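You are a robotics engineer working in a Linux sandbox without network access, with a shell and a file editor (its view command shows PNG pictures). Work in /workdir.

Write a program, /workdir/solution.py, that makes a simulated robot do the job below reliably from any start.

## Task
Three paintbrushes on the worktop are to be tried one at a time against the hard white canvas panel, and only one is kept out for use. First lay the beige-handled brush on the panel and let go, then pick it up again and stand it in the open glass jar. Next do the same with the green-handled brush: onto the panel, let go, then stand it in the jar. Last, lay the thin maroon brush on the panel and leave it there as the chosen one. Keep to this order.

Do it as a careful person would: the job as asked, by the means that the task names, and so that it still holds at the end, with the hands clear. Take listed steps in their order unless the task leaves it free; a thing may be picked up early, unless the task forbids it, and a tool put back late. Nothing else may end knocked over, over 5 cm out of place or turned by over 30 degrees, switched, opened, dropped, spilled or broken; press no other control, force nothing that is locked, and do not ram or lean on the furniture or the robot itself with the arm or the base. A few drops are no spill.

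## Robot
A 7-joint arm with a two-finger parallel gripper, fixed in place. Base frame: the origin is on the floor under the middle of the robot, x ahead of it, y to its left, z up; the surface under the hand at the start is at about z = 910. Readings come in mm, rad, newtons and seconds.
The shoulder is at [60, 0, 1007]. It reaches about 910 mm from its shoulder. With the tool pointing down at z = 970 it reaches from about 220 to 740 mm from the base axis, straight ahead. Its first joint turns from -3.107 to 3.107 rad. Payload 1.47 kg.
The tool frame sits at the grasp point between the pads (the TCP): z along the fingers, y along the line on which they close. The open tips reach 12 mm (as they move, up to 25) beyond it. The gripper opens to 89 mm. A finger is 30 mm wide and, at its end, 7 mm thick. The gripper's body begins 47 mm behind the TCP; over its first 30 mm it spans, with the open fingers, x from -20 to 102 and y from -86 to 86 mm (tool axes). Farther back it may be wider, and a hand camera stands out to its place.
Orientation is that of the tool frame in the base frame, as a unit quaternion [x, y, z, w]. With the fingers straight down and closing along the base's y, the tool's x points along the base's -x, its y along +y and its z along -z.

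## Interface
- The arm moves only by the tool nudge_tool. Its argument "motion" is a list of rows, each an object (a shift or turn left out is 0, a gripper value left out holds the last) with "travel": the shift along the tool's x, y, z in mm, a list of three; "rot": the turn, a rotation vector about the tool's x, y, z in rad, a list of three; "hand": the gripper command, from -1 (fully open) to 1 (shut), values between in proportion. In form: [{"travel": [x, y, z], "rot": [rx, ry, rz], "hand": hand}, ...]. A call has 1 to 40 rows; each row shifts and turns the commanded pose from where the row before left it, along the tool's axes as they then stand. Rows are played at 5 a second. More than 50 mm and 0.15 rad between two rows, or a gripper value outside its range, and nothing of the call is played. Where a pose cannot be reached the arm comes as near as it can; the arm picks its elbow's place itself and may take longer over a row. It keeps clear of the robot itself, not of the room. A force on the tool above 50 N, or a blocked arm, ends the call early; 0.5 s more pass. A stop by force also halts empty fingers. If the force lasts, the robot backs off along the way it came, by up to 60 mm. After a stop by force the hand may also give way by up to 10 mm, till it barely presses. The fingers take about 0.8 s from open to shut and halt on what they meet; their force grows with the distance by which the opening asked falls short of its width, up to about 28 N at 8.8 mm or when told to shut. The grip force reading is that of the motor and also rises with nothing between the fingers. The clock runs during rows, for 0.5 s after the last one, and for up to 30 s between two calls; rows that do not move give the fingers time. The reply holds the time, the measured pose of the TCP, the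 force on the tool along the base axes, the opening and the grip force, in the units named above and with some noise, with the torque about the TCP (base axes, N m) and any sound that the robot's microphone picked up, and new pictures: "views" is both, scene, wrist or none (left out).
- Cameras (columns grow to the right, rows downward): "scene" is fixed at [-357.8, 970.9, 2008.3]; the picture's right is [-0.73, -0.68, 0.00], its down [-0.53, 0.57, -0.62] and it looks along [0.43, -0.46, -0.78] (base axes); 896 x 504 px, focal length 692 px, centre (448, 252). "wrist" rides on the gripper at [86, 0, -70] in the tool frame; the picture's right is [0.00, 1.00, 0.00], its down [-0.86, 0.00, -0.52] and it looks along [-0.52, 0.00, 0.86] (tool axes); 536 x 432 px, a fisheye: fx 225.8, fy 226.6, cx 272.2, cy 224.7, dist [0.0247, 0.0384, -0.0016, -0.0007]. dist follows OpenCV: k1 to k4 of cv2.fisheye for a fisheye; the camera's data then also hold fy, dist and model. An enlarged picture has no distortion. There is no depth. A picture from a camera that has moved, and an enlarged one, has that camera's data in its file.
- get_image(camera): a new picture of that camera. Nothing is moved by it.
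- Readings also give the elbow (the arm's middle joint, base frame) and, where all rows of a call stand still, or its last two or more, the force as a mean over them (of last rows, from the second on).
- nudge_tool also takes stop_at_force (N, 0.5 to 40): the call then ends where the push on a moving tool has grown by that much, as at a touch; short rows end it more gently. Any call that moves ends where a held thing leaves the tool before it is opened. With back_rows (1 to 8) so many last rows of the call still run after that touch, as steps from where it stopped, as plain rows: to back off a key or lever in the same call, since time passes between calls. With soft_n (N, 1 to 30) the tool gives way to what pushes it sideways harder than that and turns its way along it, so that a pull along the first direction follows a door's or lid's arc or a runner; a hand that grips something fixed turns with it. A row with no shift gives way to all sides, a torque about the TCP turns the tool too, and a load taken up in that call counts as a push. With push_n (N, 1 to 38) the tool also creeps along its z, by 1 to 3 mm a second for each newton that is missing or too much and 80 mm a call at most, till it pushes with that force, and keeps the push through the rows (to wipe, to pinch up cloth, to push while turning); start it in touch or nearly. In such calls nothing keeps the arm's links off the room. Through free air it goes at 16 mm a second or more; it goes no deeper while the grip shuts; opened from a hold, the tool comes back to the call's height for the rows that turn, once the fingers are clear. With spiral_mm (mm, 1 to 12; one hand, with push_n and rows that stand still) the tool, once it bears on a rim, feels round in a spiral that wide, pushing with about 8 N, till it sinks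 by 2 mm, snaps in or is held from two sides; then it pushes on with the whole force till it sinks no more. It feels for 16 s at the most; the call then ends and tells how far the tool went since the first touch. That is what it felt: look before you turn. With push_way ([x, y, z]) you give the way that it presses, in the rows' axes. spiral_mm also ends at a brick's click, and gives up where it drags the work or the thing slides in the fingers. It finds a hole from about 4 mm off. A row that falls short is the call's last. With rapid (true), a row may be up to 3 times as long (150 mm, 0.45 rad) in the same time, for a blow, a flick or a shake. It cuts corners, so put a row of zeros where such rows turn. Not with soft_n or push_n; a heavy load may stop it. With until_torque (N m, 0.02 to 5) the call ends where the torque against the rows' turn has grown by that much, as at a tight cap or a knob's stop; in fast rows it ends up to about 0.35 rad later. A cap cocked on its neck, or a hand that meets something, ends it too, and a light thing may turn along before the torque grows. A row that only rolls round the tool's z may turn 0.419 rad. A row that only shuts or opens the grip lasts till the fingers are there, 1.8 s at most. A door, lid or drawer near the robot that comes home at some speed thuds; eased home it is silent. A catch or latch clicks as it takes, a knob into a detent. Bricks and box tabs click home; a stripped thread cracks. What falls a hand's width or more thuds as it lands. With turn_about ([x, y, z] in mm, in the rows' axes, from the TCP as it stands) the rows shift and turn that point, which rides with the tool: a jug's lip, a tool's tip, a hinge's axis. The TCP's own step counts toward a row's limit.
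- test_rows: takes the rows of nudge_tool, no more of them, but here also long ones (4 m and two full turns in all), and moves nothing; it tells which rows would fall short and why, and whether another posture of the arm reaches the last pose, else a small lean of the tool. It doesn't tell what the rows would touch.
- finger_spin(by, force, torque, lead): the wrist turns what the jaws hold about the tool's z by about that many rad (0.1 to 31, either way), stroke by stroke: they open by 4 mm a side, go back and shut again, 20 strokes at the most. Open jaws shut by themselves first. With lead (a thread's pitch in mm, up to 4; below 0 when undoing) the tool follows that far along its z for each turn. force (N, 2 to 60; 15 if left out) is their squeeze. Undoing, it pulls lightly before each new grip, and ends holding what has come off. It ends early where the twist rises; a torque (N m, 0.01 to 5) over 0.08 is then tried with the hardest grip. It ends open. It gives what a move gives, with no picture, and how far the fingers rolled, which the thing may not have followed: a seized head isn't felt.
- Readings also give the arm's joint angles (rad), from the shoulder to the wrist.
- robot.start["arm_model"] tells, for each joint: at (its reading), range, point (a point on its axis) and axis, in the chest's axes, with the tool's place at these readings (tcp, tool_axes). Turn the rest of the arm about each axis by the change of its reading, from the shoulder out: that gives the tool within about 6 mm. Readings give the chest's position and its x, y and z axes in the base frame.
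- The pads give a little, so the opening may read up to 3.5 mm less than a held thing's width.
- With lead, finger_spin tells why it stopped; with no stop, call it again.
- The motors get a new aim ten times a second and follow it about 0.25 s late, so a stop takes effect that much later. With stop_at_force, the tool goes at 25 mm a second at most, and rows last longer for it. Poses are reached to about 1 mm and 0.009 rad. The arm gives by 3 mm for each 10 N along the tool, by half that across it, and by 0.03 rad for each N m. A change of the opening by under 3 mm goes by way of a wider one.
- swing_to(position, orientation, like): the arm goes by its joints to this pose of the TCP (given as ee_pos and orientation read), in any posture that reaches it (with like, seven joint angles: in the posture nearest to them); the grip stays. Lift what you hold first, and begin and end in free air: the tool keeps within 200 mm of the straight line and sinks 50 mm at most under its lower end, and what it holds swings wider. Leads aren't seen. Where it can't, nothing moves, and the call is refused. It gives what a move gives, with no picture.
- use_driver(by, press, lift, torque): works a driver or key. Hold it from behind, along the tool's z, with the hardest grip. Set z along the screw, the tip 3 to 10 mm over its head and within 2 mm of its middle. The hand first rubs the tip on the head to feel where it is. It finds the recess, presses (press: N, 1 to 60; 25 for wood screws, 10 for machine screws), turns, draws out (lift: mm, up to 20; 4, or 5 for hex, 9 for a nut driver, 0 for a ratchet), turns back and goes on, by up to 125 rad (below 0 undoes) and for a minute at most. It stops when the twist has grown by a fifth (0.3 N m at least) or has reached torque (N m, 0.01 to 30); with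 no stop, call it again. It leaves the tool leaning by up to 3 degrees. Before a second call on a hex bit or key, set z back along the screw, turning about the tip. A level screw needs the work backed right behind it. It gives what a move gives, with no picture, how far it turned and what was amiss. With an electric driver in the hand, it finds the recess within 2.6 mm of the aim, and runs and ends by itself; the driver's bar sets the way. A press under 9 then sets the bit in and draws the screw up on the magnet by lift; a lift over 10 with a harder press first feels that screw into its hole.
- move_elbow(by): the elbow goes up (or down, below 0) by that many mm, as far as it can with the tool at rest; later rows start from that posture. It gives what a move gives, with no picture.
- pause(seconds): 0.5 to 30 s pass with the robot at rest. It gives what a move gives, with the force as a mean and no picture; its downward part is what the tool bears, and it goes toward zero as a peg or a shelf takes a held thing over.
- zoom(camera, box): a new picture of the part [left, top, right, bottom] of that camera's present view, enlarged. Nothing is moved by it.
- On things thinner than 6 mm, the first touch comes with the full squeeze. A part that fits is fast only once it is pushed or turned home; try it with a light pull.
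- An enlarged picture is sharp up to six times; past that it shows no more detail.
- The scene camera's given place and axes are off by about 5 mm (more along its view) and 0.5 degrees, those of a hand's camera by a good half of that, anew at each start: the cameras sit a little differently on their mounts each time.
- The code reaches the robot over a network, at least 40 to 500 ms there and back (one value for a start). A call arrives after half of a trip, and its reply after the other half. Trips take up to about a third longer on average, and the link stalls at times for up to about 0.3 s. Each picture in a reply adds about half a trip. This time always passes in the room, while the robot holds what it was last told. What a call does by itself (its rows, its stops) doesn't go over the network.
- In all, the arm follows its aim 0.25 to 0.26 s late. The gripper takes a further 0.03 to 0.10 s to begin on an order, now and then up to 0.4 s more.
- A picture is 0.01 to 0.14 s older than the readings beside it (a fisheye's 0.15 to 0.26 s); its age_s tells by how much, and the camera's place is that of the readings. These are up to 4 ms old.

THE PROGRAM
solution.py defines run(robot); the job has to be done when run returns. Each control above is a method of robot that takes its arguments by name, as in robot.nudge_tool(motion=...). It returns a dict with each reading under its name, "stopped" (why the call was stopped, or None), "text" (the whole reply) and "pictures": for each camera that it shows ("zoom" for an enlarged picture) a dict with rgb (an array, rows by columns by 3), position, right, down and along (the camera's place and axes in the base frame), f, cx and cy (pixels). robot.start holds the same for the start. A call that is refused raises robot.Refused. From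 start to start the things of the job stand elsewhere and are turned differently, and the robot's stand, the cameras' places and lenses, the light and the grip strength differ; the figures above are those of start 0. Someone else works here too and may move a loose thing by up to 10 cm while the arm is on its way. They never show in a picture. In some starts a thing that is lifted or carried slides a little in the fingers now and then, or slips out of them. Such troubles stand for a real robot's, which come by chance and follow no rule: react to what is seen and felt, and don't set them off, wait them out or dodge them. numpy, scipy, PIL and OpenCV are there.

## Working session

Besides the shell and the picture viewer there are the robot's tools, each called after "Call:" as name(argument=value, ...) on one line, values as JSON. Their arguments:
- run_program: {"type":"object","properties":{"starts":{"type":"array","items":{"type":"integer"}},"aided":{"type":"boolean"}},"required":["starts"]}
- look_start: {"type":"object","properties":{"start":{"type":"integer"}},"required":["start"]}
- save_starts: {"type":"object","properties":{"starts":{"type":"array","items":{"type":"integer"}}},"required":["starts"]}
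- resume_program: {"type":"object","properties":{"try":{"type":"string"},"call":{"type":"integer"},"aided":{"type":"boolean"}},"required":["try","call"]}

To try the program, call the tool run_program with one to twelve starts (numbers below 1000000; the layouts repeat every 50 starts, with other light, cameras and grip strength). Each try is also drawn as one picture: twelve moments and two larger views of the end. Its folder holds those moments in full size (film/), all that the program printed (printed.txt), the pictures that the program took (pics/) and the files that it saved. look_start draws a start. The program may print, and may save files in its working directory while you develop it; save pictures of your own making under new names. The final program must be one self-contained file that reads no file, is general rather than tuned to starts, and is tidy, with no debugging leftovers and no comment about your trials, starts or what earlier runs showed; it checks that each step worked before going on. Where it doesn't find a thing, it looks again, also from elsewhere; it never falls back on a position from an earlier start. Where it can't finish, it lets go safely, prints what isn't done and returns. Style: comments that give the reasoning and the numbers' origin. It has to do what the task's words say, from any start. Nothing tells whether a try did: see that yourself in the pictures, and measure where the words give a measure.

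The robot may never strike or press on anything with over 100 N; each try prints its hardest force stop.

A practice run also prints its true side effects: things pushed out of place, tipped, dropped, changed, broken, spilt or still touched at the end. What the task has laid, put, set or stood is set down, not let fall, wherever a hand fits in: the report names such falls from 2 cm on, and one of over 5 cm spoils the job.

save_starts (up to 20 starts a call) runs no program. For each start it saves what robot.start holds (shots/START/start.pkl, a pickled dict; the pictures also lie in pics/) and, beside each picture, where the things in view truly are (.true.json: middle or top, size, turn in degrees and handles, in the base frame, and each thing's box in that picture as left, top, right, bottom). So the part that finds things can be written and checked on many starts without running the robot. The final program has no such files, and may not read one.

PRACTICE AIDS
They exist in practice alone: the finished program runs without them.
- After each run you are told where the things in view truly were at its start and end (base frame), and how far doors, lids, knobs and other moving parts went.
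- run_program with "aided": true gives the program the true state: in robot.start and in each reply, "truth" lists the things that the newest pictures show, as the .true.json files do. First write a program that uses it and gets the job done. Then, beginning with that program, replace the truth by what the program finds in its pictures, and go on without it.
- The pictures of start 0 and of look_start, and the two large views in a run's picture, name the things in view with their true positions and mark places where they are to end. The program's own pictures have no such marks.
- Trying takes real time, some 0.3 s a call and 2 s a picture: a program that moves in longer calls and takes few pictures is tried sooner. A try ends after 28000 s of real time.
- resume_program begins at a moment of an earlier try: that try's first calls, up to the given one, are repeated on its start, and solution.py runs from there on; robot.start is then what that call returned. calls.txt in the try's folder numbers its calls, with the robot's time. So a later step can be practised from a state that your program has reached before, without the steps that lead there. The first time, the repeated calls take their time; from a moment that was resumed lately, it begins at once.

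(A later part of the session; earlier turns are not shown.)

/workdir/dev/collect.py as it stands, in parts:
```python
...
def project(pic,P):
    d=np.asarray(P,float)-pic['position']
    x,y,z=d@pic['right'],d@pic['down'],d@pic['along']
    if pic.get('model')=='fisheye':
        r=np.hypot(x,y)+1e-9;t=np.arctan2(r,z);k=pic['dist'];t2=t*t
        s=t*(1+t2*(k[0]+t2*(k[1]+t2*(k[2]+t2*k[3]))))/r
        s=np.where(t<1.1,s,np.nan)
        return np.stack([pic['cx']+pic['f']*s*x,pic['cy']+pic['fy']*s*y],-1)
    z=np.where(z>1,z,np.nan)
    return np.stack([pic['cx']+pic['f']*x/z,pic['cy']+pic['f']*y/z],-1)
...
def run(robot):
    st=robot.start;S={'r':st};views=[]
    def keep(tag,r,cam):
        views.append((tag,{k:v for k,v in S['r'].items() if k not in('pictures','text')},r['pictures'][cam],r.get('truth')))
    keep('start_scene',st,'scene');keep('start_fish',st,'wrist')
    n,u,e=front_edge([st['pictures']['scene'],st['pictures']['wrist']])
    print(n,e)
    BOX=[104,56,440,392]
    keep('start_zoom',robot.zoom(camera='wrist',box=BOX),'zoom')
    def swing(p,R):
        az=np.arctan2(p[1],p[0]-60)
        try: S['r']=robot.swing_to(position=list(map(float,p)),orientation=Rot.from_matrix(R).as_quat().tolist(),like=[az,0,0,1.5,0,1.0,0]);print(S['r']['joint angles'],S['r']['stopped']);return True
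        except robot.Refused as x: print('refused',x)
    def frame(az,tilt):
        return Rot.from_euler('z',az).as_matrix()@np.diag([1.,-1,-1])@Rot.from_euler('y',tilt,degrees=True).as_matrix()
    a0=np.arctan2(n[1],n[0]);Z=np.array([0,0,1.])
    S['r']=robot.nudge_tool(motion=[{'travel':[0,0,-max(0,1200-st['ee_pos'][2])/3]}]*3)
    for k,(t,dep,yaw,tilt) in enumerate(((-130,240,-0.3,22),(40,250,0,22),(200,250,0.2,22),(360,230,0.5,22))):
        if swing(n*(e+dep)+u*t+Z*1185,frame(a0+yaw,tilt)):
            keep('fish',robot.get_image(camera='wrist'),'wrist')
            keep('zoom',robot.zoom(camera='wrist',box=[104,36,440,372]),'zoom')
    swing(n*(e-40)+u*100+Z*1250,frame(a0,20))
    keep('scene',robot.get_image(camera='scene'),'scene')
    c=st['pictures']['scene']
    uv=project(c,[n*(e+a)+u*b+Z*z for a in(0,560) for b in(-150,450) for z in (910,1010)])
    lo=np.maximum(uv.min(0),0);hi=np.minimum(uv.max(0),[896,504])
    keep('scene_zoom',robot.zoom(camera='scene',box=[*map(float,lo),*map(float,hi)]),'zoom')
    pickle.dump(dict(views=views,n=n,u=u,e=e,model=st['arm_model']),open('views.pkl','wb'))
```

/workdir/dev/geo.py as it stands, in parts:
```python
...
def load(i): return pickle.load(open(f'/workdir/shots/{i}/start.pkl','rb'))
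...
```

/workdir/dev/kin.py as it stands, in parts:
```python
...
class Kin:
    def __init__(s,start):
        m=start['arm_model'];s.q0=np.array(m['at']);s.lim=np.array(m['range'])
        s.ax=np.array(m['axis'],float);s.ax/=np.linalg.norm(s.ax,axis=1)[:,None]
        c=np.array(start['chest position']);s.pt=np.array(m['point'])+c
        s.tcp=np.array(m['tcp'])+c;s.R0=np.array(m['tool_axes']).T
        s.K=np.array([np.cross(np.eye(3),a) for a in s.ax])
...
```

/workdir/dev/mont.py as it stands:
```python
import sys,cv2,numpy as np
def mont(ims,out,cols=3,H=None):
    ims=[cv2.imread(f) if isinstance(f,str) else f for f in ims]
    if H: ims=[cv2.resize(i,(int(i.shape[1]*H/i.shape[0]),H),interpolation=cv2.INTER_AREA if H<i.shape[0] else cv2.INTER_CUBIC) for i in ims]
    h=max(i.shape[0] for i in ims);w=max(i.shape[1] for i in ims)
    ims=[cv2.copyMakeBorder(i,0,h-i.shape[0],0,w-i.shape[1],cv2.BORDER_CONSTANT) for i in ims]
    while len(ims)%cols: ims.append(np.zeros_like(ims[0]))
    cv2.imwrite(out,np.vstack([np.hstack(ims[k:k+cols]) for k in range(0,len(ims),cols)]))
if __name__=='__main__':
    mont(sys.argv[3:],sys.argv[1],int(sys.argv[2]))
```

View /workdir/dev/m.png

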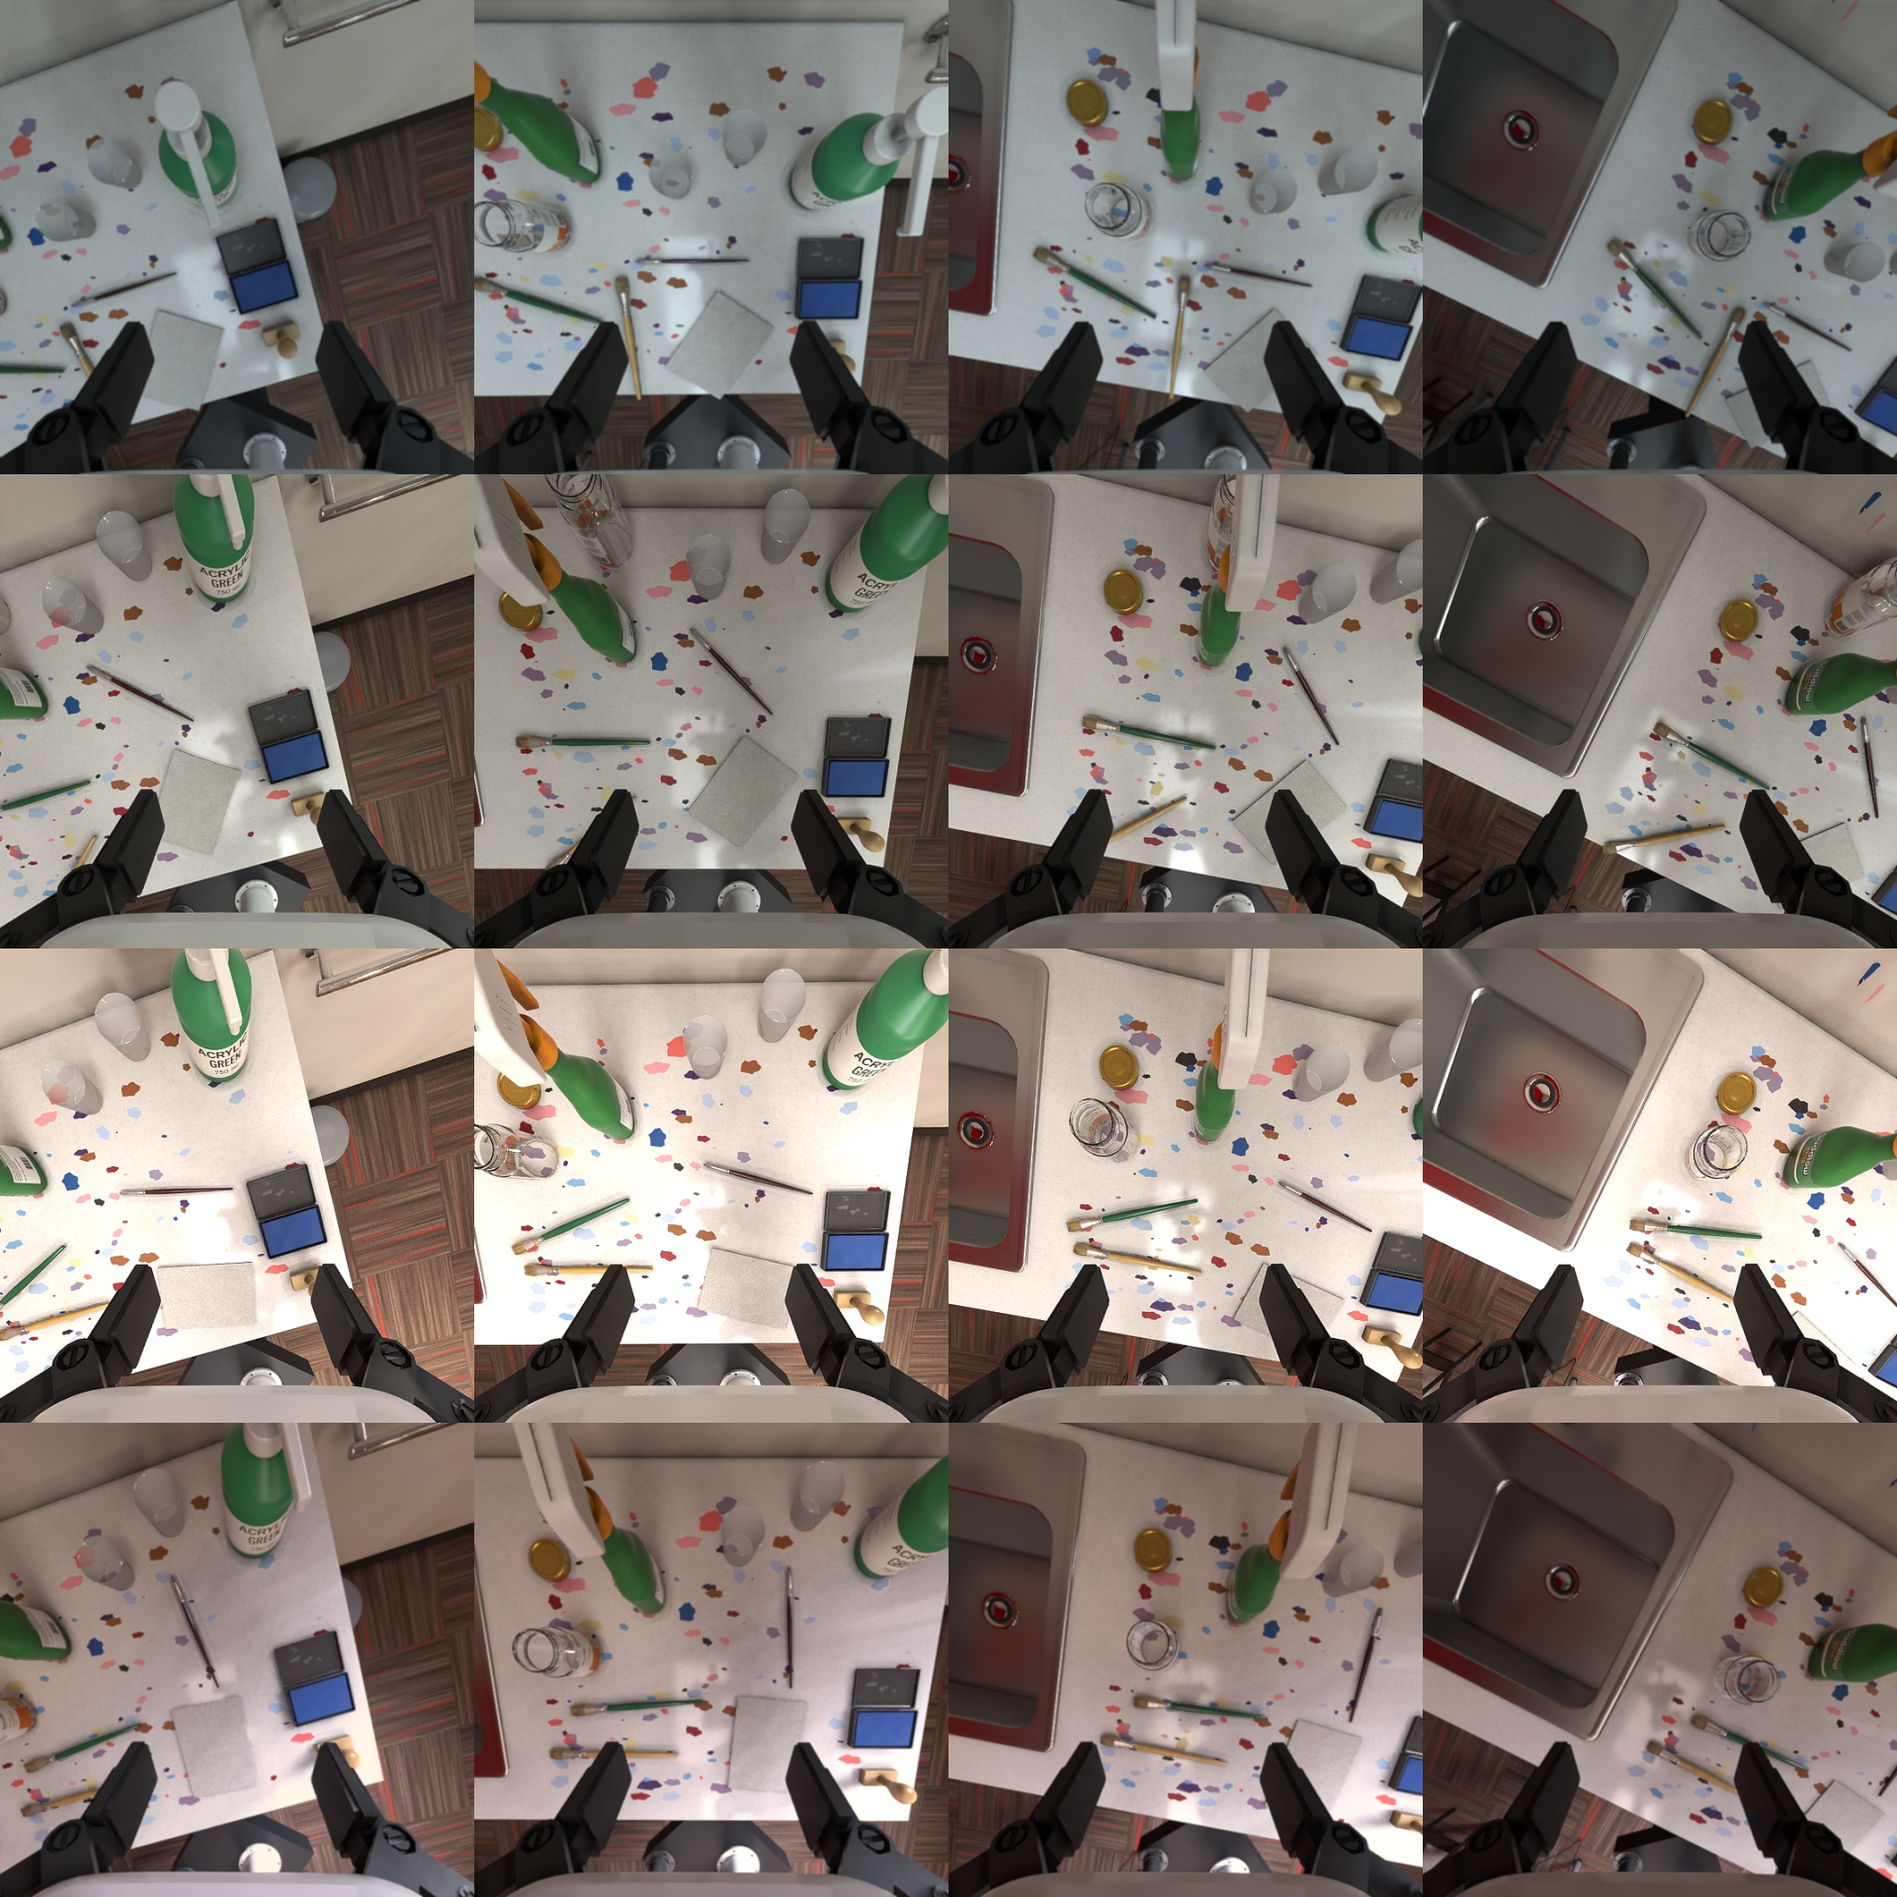

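```bash
cd /workdir; cat > dev/parts/1_base.py <<'E'
"""Try three paintbrushes on a canvas panel: stand two in a jar, leave the third.

The hand first surveys the worktop and calibrates both cameras on its paint
splashes. Every later step is planned against a model of what was seen, looked
at again just before contact, ended by touch, and checked in new pictures.

Lengths are in mm and angles in rad, in the base frame unless noted otherwise.
"""

import itertools
from collections import namedtuple

import cv2
import numpy as np
from scipy.optimize import least_squares
from scipy.spatial.transform import Rotation

# ----------------------------------------------------------------------------
# Dimensions. The worktop's height and the gripper's figures are from the task's
# description; the sizes of things and furniture are measured in pictures.
# ----------------------------------------------------------------------------

TOP = 910.0                  # height of the worktop
WALL = 620.0                 # from the worktop's front edge to the wall
SHELF, SHELF_Z = 375.0, 1380.0   # the shelf's front, from that edge, and its underside
PANEL = (178.0, 127.0, 4.0)  # length, width, thickness
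JAR_RADIUS, JAR_RIM, JAR_FLOOR = 36.0, TOP + 103.0, TOP + 4.0
JAR_MOUTH = 24.5             # inner radius of the neck
FULL_OPENING = 89.0
UP = np.array([0.0, 0.0, 1.0])


class Setback(Exception):
    """A step did not work out; the job looks around and tries it again."""


# ----------------------------------------------------------------------------
# Geometry. All of it works on single vectors and on stacks of them alike.
# ----------------------------------------------------------------------------

def norm(v):
    return np.linalg.norm(v, axis=-1)


def unit(v):
    return v / np.maximum(norm(v), 1e-9)[..., None]


def heading(angle):
    """Level unit vector at this angle from the base's x."""
    return np.stack([np.cos(angle), np.sin(angle), np.zeros_like(angle)], -1)


def bearing(v):
    return np.arctan2(v[..., 1], v[..., 0])


def at_height(p, z):
    return np.asarray(p, float) * [1, 1, 0] + np.multiply.outer(z, UP)


def apply(R, v):
    return np.einsum("...ij,...j->...i", R, v)


def turn_between(R0, R1):
    """Rotation vector, in base axes, that takes R0 to R1."""
    return Rotation.from_matrix(R1 @ np.swapaxes(R0, -1, -2)).as_rotvec()


def combinations(*options):
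    """Every combination of the options, as one array for each of them."""
    return [np.array(column) for column in zip(*itertools.product(*options))]


# ----------------------------------------------------------------------------
# The arm
# ----------------------------------------------------------------------------

def tip_reach(opening):
    """How far the fingertips stand beyond the TCP.

    The fingers swing on 55 mm links; this gives the stated 12 mm when open and
    25 mm when nearly shut.
    """
    return np.sqrt(55.0 ** 2 - (opening / 2 - 9.0) ** 2) - 30.0


def hand_balls(opening):
    """The hand as balls (x, y, z, radius) in the tool frame, the pads first."""
    half, tip = opening / 2, tip_reach(opening)
    pads = [(x, side * (half + 3.5), tip - back, 6.0)
            for side in (1, -1) for x in (-9, 0, 9) for back in (6, 15, 24)]
    links = [(x, side * y, z, r) for side in (1, -1) for x, y, z, r in (
        (-6, half + 9, tip - 38, 11), (6, half + 9, tip - 38, 11),
        (0, half + 19, tip - 58, 18), (0, 0.65 * half + 41, 0.6 * tip - 76, 18),
        (0, 29, -68, 24), (0, 20, -97, 35), (0, 15, -126, 39), (0, 44, -160, 14))]
    body = [(0, 0, -68, 24), (0, 0, -160, 44), (-45, 0, -95, 29)]
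    camera = [(91, 0, -78, 20), (68, 0, -92, 12), (48, 0, -108, 12)]
    return np.array(pads + links + body + camera, float)


PAD_BALLS = 18


def place_balls(balls, p, R):
    """Balls given in the tool frame, for tool poses p, R."""
    centres = p[..., None, :] + balls[..., :3] @ np.swapaxes(R, -1, -2)
    radii = np.broadcast_to(balls[..., 3:], centres.shape[:-1] + (1,))
    return np.concatenate([centres, radii], -1)


class Arm:
    """Kinematics from robot.start["arm_model"], for stacks of postures."""

    def __init__(self, start):
        model, chest = start["arm_model"], np.array(start["chest position"])
        self.rest = np.array(model["at"])
        self.low, self.high = np.array(model["range"]).T
        self.axes = unit(np.array(model["axis"], float))
        self.points = np.array(model["point"]) + chest
        self.tcp = np.array(model["tcp"]) + chest
        self.tool = np.array(model["tool_axes"]).T
        self.shoulder = self.points[1]

    def forward(self, q):
        """TCP, tool axes, and each joint's point and axis."""
        R = np.broadcast_to(np.eye(3), (len(q), 3, 3))
        shift, points, axes = np.zeros((len(q), 3)), [], []
        for point, axis, angle in zip(self.points, self.axes, (q - self.rest).T):
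            points.append(R @ point + shift)
            axes.append(R @ axis)
            K, angle = np.cross(np.eye(3), axis), angle[:, None, None]
            R = R @ (np.eye(3) + np.sin(angle) * K + (1 - np.cos(angle)) * (K @ K))
            shift = points[-1] - R @ point
        return R @ self.tcp + shift, R @ self.tool, np.stack(points, 1), np.stack(axes, 1)

    def solve(self, p, R, q, rounds):
        """Postures for the poses by least joint motion, as nudge_tool finds them."""
        lever = 300.0    # weighs mm against rad: about the length of a link
        for _ in range(rounds):
            tcp, tool, points, axes = self.forward(q)
            error = np.hstack([(p - tcp) / lever, turn_between(tool, R)])
            J = np.concatenate([np.cross(axes, tcp[:, None] - points) / lever, axes], -1)
            gram = np.swapaxes(J, 1, 2) @ J + 1e-3 * np.eye(6)
            step = (J @ np.linalg.solve(gram, error[..., None]))[..., 0]
            q = q + step / np.maximum(1, np.abs(step).max(1, keepdims=True) / 0.5)
        return q, norm(error) < 0.005

    def postures(self, p, R):
        """Several postures for each pose: the index of the pose, and the joints."""
        index, swivel, wrist = combinations(range(len(p)), (-0.8, 0.0, 0.8), (0.9, -0.7))
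        q = np.tile([0, 0.2, 0, 1.5, 0, 0, 0.0], (len(index), 1))
        q[:, 0] = bearing(p[index] - 200 * R[index, :, 2] - self.shoulder) + swivel
        q[:, 2], q[:, 5] = -swivel, wrist
        # Start the last joint at the roll that suits the pose best.
        spin = np.swapaxes(self.forward(q)[1], 1, 2) @ R[index]
        q[:, 6] = np.arctan2(spin[:, 1, 0] - spin[:, 0, 1], spin[:, 0, 0] + spin[:, 1, 1])
        q, found = self.solve(p[index], R[index], q, 22)
        middle = (self.low + self.high) / 2
        q = (q - middle + np.pi) % (2 * np.pi) + middle - np.pi
        found &= self.usable(q)
        return index[found], q[found]

    def usable(self, q):
        """Off the joints' stops, and with the elbow neither stretched nor folded."""
        inside = ((q > self.low + 0.12) & (q < self.high - 0.12)).all(-1)
        return inside & (q[..., 3] > 0.22) & (q[..., 3] < 2.75)

    def balls(self, q):
        """The links as balls, sized from pictures of the arm."""
        _, _, P, A = self.forward(q)
        wrist, forearm = P[:, 4], A[:, 4]
        crown, flange = P[:, 6] - 95 * A[:, 6], P[:, 6] - 30 * A[:, 6]
        links = [(P[:, 1], P[:, 2] - 50 * A[:, 3], 70),
                 (P[:, 3] - 70 * A[:, 3], P[:, 3] + 20 * A[:, 3], 60),
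                 (wrist - 280 * forearm, wrist - 140 * forearm, 52),
                 (wrist - 110 * forearm - 35 * A[:, 5], wrist - 60 * A[:, 5], 46),
                 (wrist, crown, 49), (wrist, flange, 46), (crown, flange, 46)]
        return np.stack([np.column_stack([a + t * (b - a), np.full(len(q), radius)])
                         for a, b, radius in links for t in (0, 0.5, 1)], 1)


# ----------------------------------------------------------------------------
# Pictures
# ----------------------------------------------------------------------------

class Lens:
    """Where a camera is and how it maps points to pixels."""

    def __init__(self, data, correction):
        self.data = data
        self.fisheye = data.get("model") == "fisheye"
        self.focal = np.array([data["f"], data.get("fy", data["f"])])
        self.centre = np.array([data["cx"], data["cy"]])
        self.size = np.array(data["rgb"].shape[1::-1])
        self.correct(correction)

    def correct(self, correction):
        """Shift and turn the stated pose, along the camera's own axes."""
        stated = np.column_stack([self.data[k] for k in ("right", "down", "along")])
        self.position = self.data["position"] + stated @ correction[:3]
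        self.axes = stated @ Rotation.from_rotvec(correction[3:]).as_matrix()

    def bend(self, angle):
        """A fisheye's picture radius, in focal lengths, for an angle off its axis."""
        return angle * np.polyval([*self.data["dist"][::-1], 1], angle ** 2)

    def project(self, points):
        local = (points - self.position) @ self.axes
        flat, depth = local[..., :2], local[..., 2]
        if self.fisheye:
            angle = np.arctan2(norm(flat), depth)
            flat, valid = unit(flat) * self.bend(angle)[..., None], angle < 1.1
        else:
            flat, valid = flat / np.maximum(depth, 1)[..., None], depth > 1
        return np.where(valid[..., None], self.centre + self.focal * flat, -1e4)

    def rays(self, pixels):
        flat = (pixels - self.centre) / self.focal
        if self.fisheye:
            table = np.linspace(0, 1.5, 300)
            angle = np.interp(norm(flat), self.bend(table), table)
            flat = unit(flat) * np.tan(angle)[..., None]
        return unit(flat @ self.axes[:, :2].T + self.axes[:, 2])

    def on_level(self, pixels, z):
        rays = self.rays(pixels)
        return self.position + rays * ((z - self.position[2]) / rays[..., 2:])


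class View(Lens):
    """A picture, with the parts masked that the robot itself covers."""

    def __init__(self, camera, data, correction, robot_balls):
        super().__init__(data, correction)
        self.camera = camera
        self.rgb = data["rgb"].astype(np.float32)
        self.cache = {}
        pixels = np.stack(np.meshgrid(*[np.arange(1.5, n, 4) for n in self.size]), -1)
        rays, centres = self.rays(pixels), robot_balls[:, :3] - self.position
        # A ball hides the rays within its cone; 2 mm are added for the model's error.
        cone = np.sqrt(np.maximum(norm(centres) ** 2 - (robot_balls[:, 3] + 2) ** 2, 1))
        free = (rays @ centres.T < cone).all(-1) & (rays @ self.axes[:, 2] > np.cos(1.08))
        self.free = cv2.resize(free.astype(np.float32), tuple(self.size))

    def sample(self, image, points):
        """Values of a picture-sized image at these points; 0 outside it."""
        pixels = self.project(points).astype(np.float32).reshape(-1, 2)
        # remap wants a map of under 32767 columns, so the list is folded into rows.
        folded = np.resize(pixels, (len(pixels) // 1024 + 1, 1024, 2))
        values = cv2.remap(image, folded, None, cv2.INTER_LINEAR)
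        values = values.reshape((-1,) + image.shape[2:])[:len(pixels)]
        return values.reshape(points.shape[:-1] + image.shape[2:])

    def sees(self, points):
        return self.sample(self.free, points) > 0.99


class Grid:
    """A level raster of points about a centre, for pictures seen from straight above."""

    def __init__(self, centre, along, half_sizes, step):
        self.step, self.along, self.across = step, along, np.cross(UP, along)
        a, b = np.meshgrid(*[np.arange(-h, h + step, step) for h in half_sizes])
        self.flat = (at_height(centre, 0.0) + a[..., None] * along
                     + b[..., None] * self.across)

    def points(self, z):
        return self.flat + z * UP

    def point(self, column, row, z):
        steps = np.multiply.outer(column, self.along) + np.multiply.outer(row, self.across)
        return self.flat[0, 0] + self.step * steps + z * UP


def find_front_edge(views):
    """The worktop's front edge: its inward normal and its distance from the base.

    It is the longest straight line with the dark floor on the robot's side and
    the white top beyond.
    """
    angles, distances = np.radians(np.arange(-180, 180)), np.arange(150, 560, 4.0)
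    inward, along = heading(angles), heading(angles + np.pi / 2)
    points = (inward[:, None, None] * distances[:, None, None] + TOP * UP
              + along[:, None, None] * np.arange(-500, 501, 20.0)[:, None])
    rise = 0
    for view in views:
        grey = view.rgb.min(2)
        white = view.sample(np.minimum(grey / np.percentile(grey, 85), 1), points)
        seen = view.sees(points)
        rise = rise + ((white[:, 4:] - white[:, :-4]) * (seen[:, 4:] & seen[:, :-4])).sum(2)
    a, d = np.unravel_index(np.argmax(rise), rise.shape)
    return inward[a], distances[d + 2]


def match_splashes(views, grid):
    """Pixels that show the same spot of the worktop, for each pair of views."""
    half, reach = 16, 24     # in grid steps; the reach covers the scene camera's error
    points = grid.points(TOP)
    maps = [cv2.GaussianBlur(np.log(v.sample(v.rgb, points) + 20), (0, 0), 1) for v in views]
    box = np.ones((2 * half + 5,) * 2, np.uint8)
    whole = [cv2.erode(np.uint8(v.sees(points)), box, borderValue=0) for v in views]
    pairs = []
    for i, j in itertools.combinations(range(len(views)), 2):
        room = np.pad((whole[i] & whole[j])[half + reach:-half - reach,
                                            half + reach:-half - reach], half + reach)
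        corners = cv2.goodFeaturesToTrack(maps[i].mean(2), 80, 0.02, half, mask=room,
                                          blockSize=half)
        found = []
        for x, y in [] if corners is None else corners[:, 0].astype(int):
            patch = maps[i][y - half:y + half + 1, x - half:x + half + 1]
            area = maps[j][y - half - reach:y + half + reach + 1,
                           x - half - reach:x + half + reach + 1]
            fit = cv2.matchTemplate(area, patch, cv2.TM_CCOEFF_NORMED)
            _, best, _, (u, v) = cv2.minMaxLoc(fit[1:-1, 1:-1])
            if best > 0.92:
                # A parabola through the peak and its neighbours refines the match.
                du, dv = [(c - a) / (2 * (2 * b - a - c) + 1e-9)
                          for a, b, c in (fit[v + 1, u:u + 3], fit[v:v + 3, u + 1])]
                found.append((x, y, x + u + 1 + du - reach, y + v + 1 + dv - reach))
        if found:
            x0, y0, x1, y1 = np.array(found).T
            pairs.append((views[i], views[i].project(grid.point(x0, y0, TOP)),
                          views[j], views[j].project(grid.point(x1, y1, TOP))))
    return pairs


def calibrate(views, grid):
    """Corrections to both cameras' poses that make all views agree on the worktop."""
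    # The stated errors: 5 mm and 0.5 degrees (more along the view), the hand's half that.
    spread = np.array([3, 3, 3, .005, .005, .005, 5, 5, 10, .009, .009, .009])
    pairs = match_splashes(views, grid)

    def corrections(x):
        return {"wrist": (x * spread)[:6], "scene": (x * spread)[6:]}

    def misfit(x):
        for view in views:
            view.correct(corrections(x)[view.camera])
        gaps = [(a.on_level(pa, TOP) - b.on_level(pb, TOP))[:, :2].ravel()
                for a, pa, b, pb in pairs]
        return np.concatenate(gaps + [0.5 * x])

    # The wide first pass finds the basin; the second drops matches on raised things.
    x = np.zeros(12)
    for scale in (4.0, 0.6):
        x = least_squares(misfit, x, loss="cauchy", f_scale=scale).x
    misfit(x)
    return corrections(x)
E
cat > dev/lib.py <<'E'
import sys,glob,pickle,types,time,numpy as np,cv2
sys.path.insert(0,'/workdir/dev')
from mont import mont
from scipy.spatial.transform import Rotation
src=''.join(open(f).read() for f in sorted(glob.glob('/workdir/dev/parts/*.py')))
open('/workdir/dev/built.py','w').write(src)
import built as S
def mkview(arm,tag,st,pic,corr=None):
    cam='scene' if 'scene' in tag else 'wrist'
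    p=np.array(st['ee_pos']);R=Rotation.from_quat(st['orientation']).as_matrix()
    b=S.hand_balls(st['opening'])
    if cam=='wrist': balls=S.place_balls(b[:-3],p,R)
    else: balls=np.vstack([S.place_balls(b,p,R),arm.balls(np.array([st['joint angles']]))[0]])
    v=S.View(cam,pic,np.zeros(6) if corr is None else corr[cam],balls);v.tag=tag
    return v
def survey(path):
    D=pickle.load(open(path,'rb'))
    arm=S.Arm({'arm_model':D['model'],'chest position':[0,0,1007]})
    V=[mkview(arm,t,st,p) for t,st,p,tr in D['views']]
    T=[]
    for t,st,p,tr in D['views']:
        for x in tr or []:
            if not any(x['name']==y['name'] and x.get('centre')==y.get('centre') for y in T): T.append(x)
    return D,arm,V,T
E
cat > dev/t8.py <<'E'
from lib import *
np.set_printoptions(suppress=True,linewidth=200,precision=1)
for f in sorted(glob.glob('/workdir/runs/005_*/views.pkl')):
    D,arm,V,T=survey(f)
    g=S.Grid(D['n']*(D['e']+300)+D['u']*100,D['u'],(600,340),1.5)
    out=[]
    for tags in (('start_zoom','zoom','scene_zoom'),('start_fish','fish','start_scene')):
        vs=[v for v in V if v.tag in tags];t=time.time()
        c=S.calibrate(vs,g)
        pairs=S.match_splashes(vs,g)
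        gaps=np.concatenate([S.norm(a.on_level(pa,910)-b.on_level(pb,910)) for a,pa,b,pb in pairs])
        print(f[18:30],c['wrist'][:3],np.degrees(c['wrist'][3:]).round(2),c['scene'][:3],np.degrees(c['scene'][3:]).round(2),len(gaps),np.percentile(gaps,[50,80]),round(time.time()-t,1))
E
cd dev; python3 t8.py
```

```text
start0/views [0.6 2.  0.7] [-0.5 -0.2  0.1] [-0.5  2.8 10.2] [-0.2  0.5 -0.1] 341 [0.8 2.7] 2.6
start0/views [-0.8  3.9 -2.3] [-0.2 -0.1  0. ] [1.8 6.7 1.8] [-0.1  0.4 -0.2] 456 [1.2 6.2] 4.4
start10/view [-1.8  2.5  2.5] [ 0.1  0.2 -0. ] [2.9 1.6 2.7] [ 0.1 -0.2 -0.3] 329 [2.3 3.8] 2.6
start10/view [-1.4  3.4  2.3] [ 0.1  0.3 -0. ] [3.5 0.4 2.4] [ 0.  -0.2 -0.4] 469 [2.3 4.7] 4.3
start14/view [-0.5  0.2  4. ] [ 0.   0.3 -0.1] [ 1.9  6.8 20. ] [-0.4 -0.   0.2] 313 [0.4 1.9] 2.9
start14/view [-1.6  0.8  2.1] [ 0.   0.4 -0.3] [ 3.4  5.9 17.4] [-0.5 -0.2  0.1] 457 [0.8 4.7] 4.4
start16/view [ 0.3  3.  -5.1] [-0.2 -0.2  0.4] [-1.4  4.3  1.7] [-0.1 -0.4  0. ] 340 [1.5 2.8] 2.7
start16/view [ 2.3  4.4 -5.3] [-0.1 -0.4  0.4] [-0.8  3.2  0.3] [-0.2 -0.4  0. ] 475 [2.2 5.1] 4.3
start17/view [ 1.1 -0.5 -2.9] [-0.1  0.   0.3] [-2.  -3.6 -3. ] [-0.5  0.5  0. ] 360 [0.6 1.4] 3.0
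start17/view [-0.1  0.7 -3.4] [-0.1  0.2  0.4] [-5.4 -0.8 -3.7] [-0.3  0.8 -0.1] 438 [2.2 6.3] 4.2
start18/view [ 3.3 -0.5 -3.7] [-0.   0.  -0.1] [-2.7 -4.5  5.2] [ 0.1 -0.1  0.1] 344 [0.4 1.7] 2.8
start18/view [ 4.3 -0.4 -3.8] [-0.1 -0.  -0.1] [-3.6 -3.9  5.4] [ 0.2 -0.1  0.1] 465 [0.6 3. ] 4.0
start19/view [ 2.6 -1.2 -0.3] [ 0.2 -0.1 -0.3] [-8.3 -2.4  6.4] [0.2 0.2 0.3] 362 [0.7 3. ] 2.7
start19/view [ 3.2 -0.4 -0. ] [ 0.2 -0.1 -0.4] [-7.8 -1.8  6.7] [0.3 0.2 0.2] 441 [1.2 4.5] 4.0
start2/views [-1.3  2.  -6.5] [0.1 0.1 0.2] [ -3.1   4.9 -11.6] [ 0.3  0.2 -0.5] 355 [0.4 1.4] 2.5
start2/views [-0.7  2.  -7.2] [0.1 0.1 0.2] [ -2.3   5.4 -13. ] [ 0.3  0.2 -0.5] 506 [0.9 4.7] 3.9
start4/views [-1.2  1.8  6.8] [-0.2 -0.1  0.1] [ 3.  -0.5  9.6] [-0.3 -0.1  0.4] 382 [1.8 3.5] 2.8
start4/views [-0.1  2.   8.3] [-0.2 -0.2  0.3] [-1.8 -0.5 11.9] [-0.3  0.1  0.5] 497 [3.2 6.7] 4.2
start6/views [ 1.8 -2.2  4.6] [-0.2  0.2  0.1] [-1.6  8.9 -5.1] [-0.3  0.3 -0.2] 280 [0.6 1.9] 2.3
start6/views [ 2.1 -1.6  2.6] [-0.1  0.1  0.2] [-1.8  7.7 -7.2] [-0.3  0.3 -0.2] 455 [1.5 4.9] 3.7
start7/views [-1.6  0.8 -1.5] [ 0.2  0.1 -0.1] [-0.6  0.   3. ] [ 0.1 -0.1 -0.2] 341 [1. 2.] 2.4
start7/views [-1.   2.2 -1.6] [ 0.3  0.1 -0.1] [0.1 0.1 4.5] [ 0.1 -0.1 -0.2] 469 [1.8 9.5] 3.6
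start8/views [-0.7  3.8  1.7] [0.1 0.2 0.1] [-1.5  2.3  2.7] [ 0.3 -0.2  0.3] 366 [0.6 2. ] 2.8
start8/views [-0.3  3.9  1.8] [-0.   0.2  0.1] [-1.8  1.7  2.4] [ 0.2 -0.2  0.3] 453 [0.6 3.3] 4.0
```

```bash
cd /workdir/dev; cat > t9.py <<'E'
from lib import *
from scipy.optimize import least_squares
np.set_printoptions(suppress=True,linewidth=200,precision=1)
for i in (10,4,16,7,2):
    D,arm,V,T=survey(f'/workdir/runs/005_start{i}/views.pkl')
    g=S.Grid(D['n']*(D['e']+300)+D['u']*100,D['u'],(600,340),1.5)
    vs=[v for v in V if v.tag in ('start_zoom','zoom','scene_zoom')]
    c=S.calibrate(vs,g);pairs=S.match_splashes(vs,g)
    print(i,[(vs.index(a),vs.index(b),float(np.median(S.norm(a.on_level(pa,910)-b.on_level(pb,910))).round(1))) for a,pa,b,pb in pairs])
    # per view free pose + shared focal
    f0=[v.focal.copy() for v in vs]
    for mode in ('focal','perview'):
        def mis(x):
            for k,v in enumerate(vs):
                o=0 if v.camera=='wrist' else 6
                cc=x[o:o+6]*[3,3,3,.005,.005,.005]
                if mode=='perview': cc=cc+x[14+6*k:20+6*k]*[1,1,1,.002,.002,.002]
                else: v.focal=f0[k]*(1+.01*x[12+o//6])
                v.correct(cc)
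            return np.concatenate([(a.on_level(pa,910)-b.on_level(pb,910))[:,:2].ravel() for a,pa,b,pb in pairs]+[.5*x])
        x=np.zeros(14+6*len(vs))
        for s in(4,.6): x=least_squares(mis,x,loss='cauchy',f_scale=s).x
        r=mis(x)[:-len(x)].reshape(-1,2)
        print('  ',mode,np.percentile(S.norm(r),[50,80]).round(2),x[:14], x[14:].reshape(-1,6).tolist() if 0 else '')
        for k,v in enumerate(vs): v.focal=f0[k]
E
python3 t9.py
```

```text
10 [(0, 1, 0.5), (0, 2, 0.8), (0, 3, 2.9), (0, 4, 0.7), (0, 5, 0.7), (1, 2, 1.0), (1, 3, 2.8), (1, 4, 0.5), (1, 5, 0.4), (2, 3, 3.1), (2, 4, 0.5), (2, 5, 0.7), (3, 4, 3.5), (3, 5, 2.8), (4, 5, 0.6)]
   focal [2.3 3.6] [-0.6  1.2  1.9  0.8  0.9 -0.   0.9  0.1  1.   0.1 -0.6 -1.3 -0.9 -0.1] 
   perview [0.4 1.9] [-0.6  0.8  0.8  0.6  0.8  0.7 -0.   0.3  0.5  0.1 -0.2 -0.8 -0.   0. ] 
4 [(0, 1, 1.5), (0, 2, 0.7), (0, 3, 2.6), (0, 4, 0.5), (0, 5, 0.6), (1, 2, 1.5), (1, 3, 2.6), (1, 4, 1.7), (1, 5, 3.2), (2, 3, 2.8), (2, 4, 0.6), (2, 5, 0.7), (3, 4, 3.3), (3, 5, 2.9), (4, 5, 0.5)]
   focal [1.8 3.6] [-0.4  0.4  1.4 -0.9 -0.4  0.5  1.  -0.3  3.3 -1.  -0.4  1.3  0.6 -0.1] 
   perview [0.5 2.3] [-0.4  0.6  3.5 -0.7 -0.3  0.6 -0.4 -0.5  5.7 -1.1  0.1  1.1  0.   0. ] 
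16 [(0, 1, 1.1), (0, 2, 1.4), (0, 3, 1.7), (0, 4, 3.0), (0, 5, 0.8), (1, 2, 2.3), (1, 3, 1.7), (1, 4, 1.4), (1, 5, 0.8), (2, 3, 1.6), (2, 4, 1.8), (2, 5, 1.4), (3, 4, 1.3), (3, 5, 1.0), (4, 5, 1.1)]
   focal [1.5 2.8] [ 0.1  0.4 -5.1 -1.6 -0.7  1.5 -0.6  1.4  0.2 -0.4 -1.3  0.   2.7  0. ] 
   perview [0. 0.] [-27.7  21.1 129.4   0.   -0.    0.   47.3   1.4 341.9  -0.   -0.   -0.    0.   -0. ] 
7 [(0, 1, 0.5), (0, 2, 0.5), (0, 3, 1.7), (0, 4, 0.5), (0, 5, 0.3), (1, 2, 0.6), (1, 3, 1.7), (1, 4, 0.7), (1, 5, 0.3), (2, 3, 2.0), (2, 4, 0.5), (2, 5, 0.4), (3, 4, 1.6), (3, 5, 1.4), (4, 5, 0.5)]
   focal [1. 2.] [-0.5  0.6  0.8  1.1  0.2 -0.3 -0.1 -0.1 -0.1  0.5 -0.3 -0.6 -1.   0.4] 
   perview [0.3 0.9] [-0.4  0.5 -0.5  1.   0.2  0.1 -0.5 -0.   1.2  0.4  0.1 -0.3  0.   0. ] 
2 [(0, 1, 0.4), (0, 2, 0.4), (0, 3, 0.4), (0, 4, 0.4), (0, 5, 0.4), (1, 2, 0.4), (1, 3, 0.4), (1, 4, 0.5), (1, 5, 0.4), (2, 3, 0.3), (2, 4, 0.4), (2, 5, 0.4), (3, 4, 0.3), (3, 5, 0.4), (4, 5, 0.7)]
   focal [0.4 1.4] [-0.5  0.7 -2.   0.5  0.2  0.7 -1.1  1.2 -3.6  0.8  0.7 -1.6 -0.1 -0.1] 
   perview [0.3 1.2] [ 0.1  0.6 -0.8  0.4  0.3  0.4 -1.6  1.  -0.1  0.7  0.4 -1.8  0.  -0. ] 
```

```bash
cd /workdir/dev; cat > prep.py <<'E'
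from lib import *
def prepared(f):
    D,arm,V,T=survey(f)
    import os
    cf=f.replace('views.pkl','corr.pkl')
    if os.path.exists(cf): c=pickle.load(open(cf,'rb'))
    else:
        g=S.Grid(D['n']*(D['e']+300)+D['u']*100,D['u'],(600,340),1.5)
        c=S.calibrate([v for v in V if 'zoom' in v.tag],g);pickle.dump(c,open(cf,'wb'))
    for v in V: v.correct(c[v.camera])
    return D,arm,V,T
def tr(T,name): return [x for x in T if name in x['name']]
E
cat > t10.py <<'E'
from prep import *
ims=[]
for f in sorted(glob.glob('/workdir/runs/005_*/views.pkl')):
    D,arm,V,T=prepared(f);p=tr(T,'panel')[0]
    g=S.Grid(np.array(p['centre']),S.heading(np.radians(p['yaw']+90)),(125,100),1.)
    for v in [v for v in V if v.tag=='zoom'][1:2]+[v for v in V if v.tag=='scene_zoom']+[v for v in V if v.tag=='start_zoom']:
        im=v.sample(v.rgb,g.points(914));im=im*(v.sees(g.points(914))*0.5+0.5)[...,None]
        im=np.clip((im/np.median(im,(0,1))-1)*350+150,0,255).astype(np.uint8)[:,:,::-1].copy()
        for a in(-89,89):
            for b in(-63,63): cv2.circle(im,(125+a,100+b),2,(0,0,255),-1)
        ims.append(im)
mont(ims,'m.png',6)
E
python3 t10.py
```

```text
(no output)
```

View /workdir/dev/m.png

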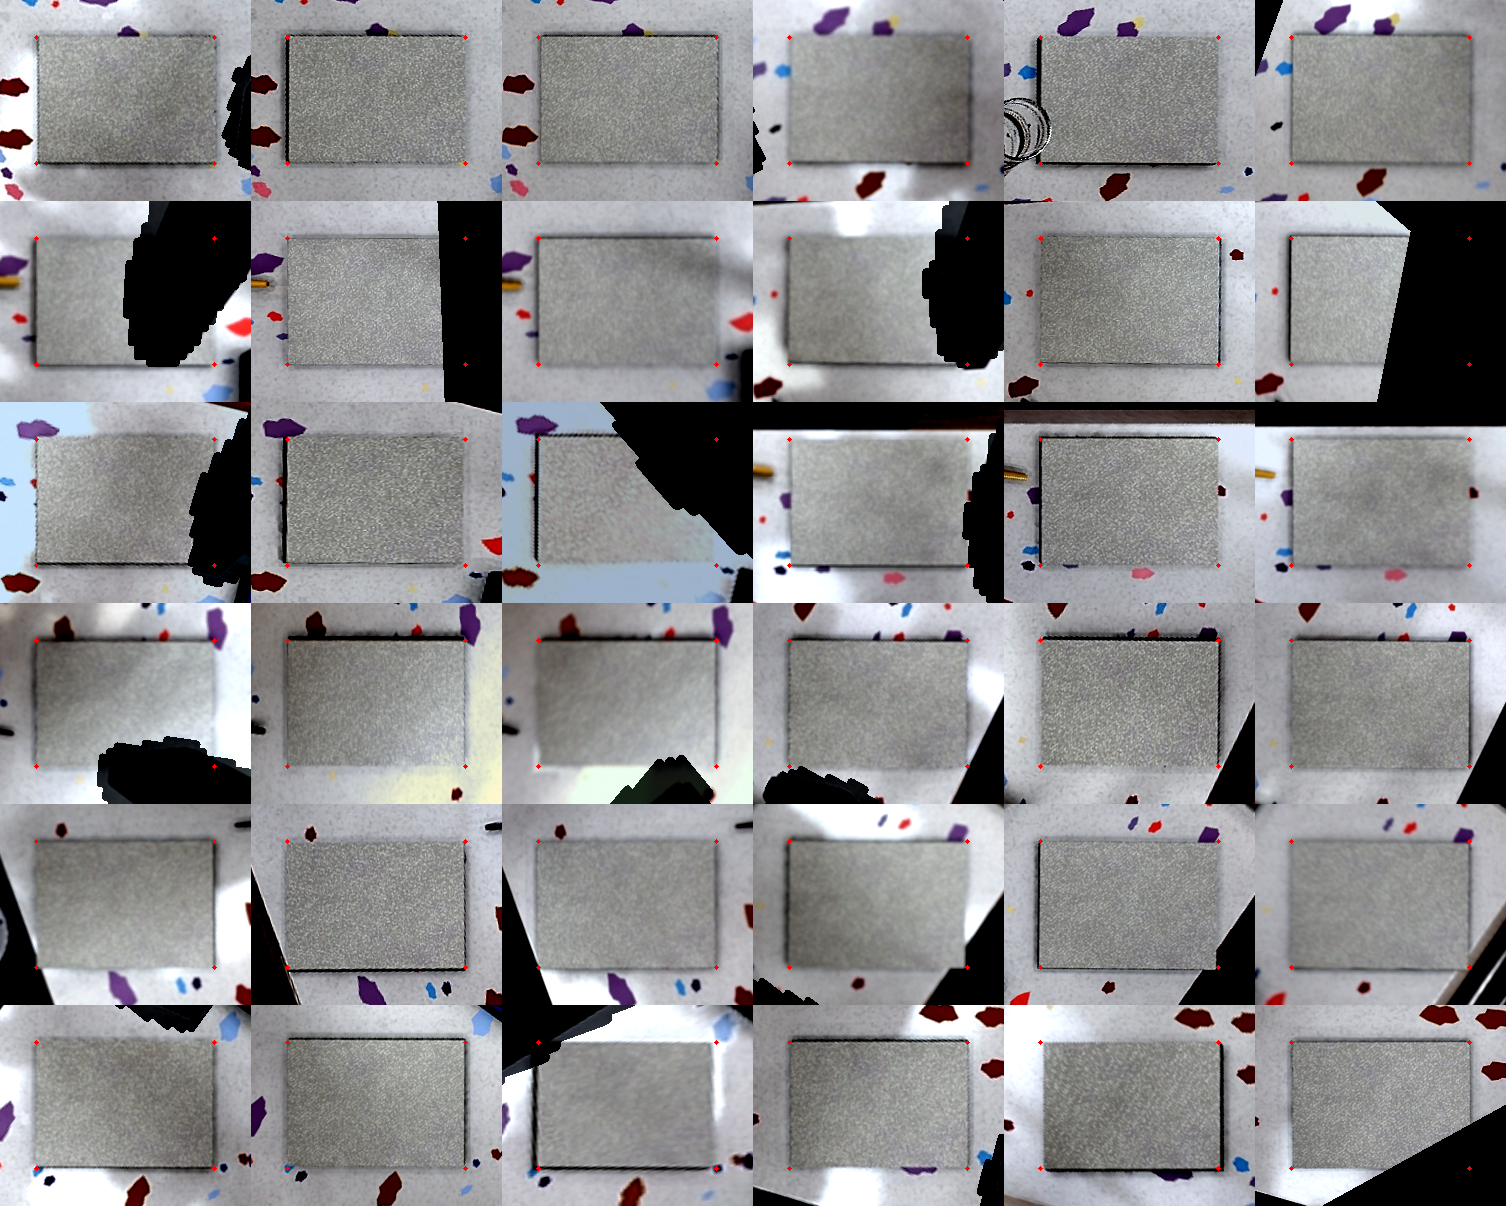

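```bash
cd /workdir; python3 - <<'E'
s=open('dev/collect.py').read()
a=s.index("    BOX=[104");
s=s[:a]+'''    c=st['pictures']['scene'];Z=np.array([0,0,1.])
    def szoom(P,tag):
        uv=project(c,P);lo=np.maximum(uv.min(0),0);hi=np.minimum(uv.max(0),[896,504])
        if (hi-lo).min()>10: keep(tag,robot.zoom(camera='scene',box=[*map(float,lo),*map(float,hi)]),'zoom')
    for u0,u1 in((-300,150),(100,550)):
        szoom([n*(e+a)+u*b+Z*z for a in(0,520) for b in(u0,u1) for z in (910,960)],'scene_zoom')
    keep('start_zoom',robot.zoom(camera='wrist',box=[114,56,430,372]),'zoom')
    def swing(p,R):
        az=np.arctan2(p[1],p[0]-60)
        try: robot.swing_to(position=list(map(float,p)),orientation=Rot.from_matrix(R).as_quat().tolist(),like=[az,0,0,1.5,0,1.0,0]);S['r']=robot.pause(seconds=0.5);return True
        except robot.Refused as x: print('refused',x)
    def frame(az,tilt):
        return Rot.from_euler('z',az).as_matrix()@np.diag([1.,-1,-1])@Rot.from_euler('y',tilt,degrees=True).as_matrix()
    a0=np.arctan2(n[1],n[0])
    S['r']=robot.nudge_tool(motion=[{'travel':[0,0,-max(0,1200-st['ee_pos'][2])/3]}]*3)
    for k,(t,dep) in enumerate(((-216,250),(-72,110),(72,270),(216,110),(360,230))):
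        if swing(n*(e+dep)+u*t+Z*1190,frame(a0+t/900,24)):
            keep('fish',robot.get_image(camera='wrist'),'wrist')
            keep('zoom',robot.zoom(camera='wrist',box=[134,60,410,336]),'zoom')
    T=[x for v in views for x in v[3] or []];done=set()
    if c['f']>680:
      for x in T:
        k=(x['name'],tuple(x.get('centre',[0])))
        if k in done or not any(w in x['name'] for w in('paintbrush','glass')): continue
        done.add(k);p=np.array(x['centre'])
        if 'glass' in x['name']:
            if np.hypot(*p[:2])<760 and swing(p*[1,1,0]-n*45+Z*1170,frame(np.arctan2(p[1],p[0]),35)): keep('close',robot.zoom(camera='wrist',box=[220,170,324,274]),'zoom')
        elif swing(p*[1,1,0]-n*40+Z*1170,frame(a0,30)): keep('close',robot.zoom(camera='wrist',box=[185,137,359,311]),'zoom')
    pickle.dump(dict(views=views,n=n,u=u,e=e,model=st['arm_model']),open('views.pkl','wb'))
'''
s=s.replace("    print(n,e)\n","")
open('dev/collect.py','w').write(s);open('solution.py','w').write(s)
E
```

```text
(no output)
```

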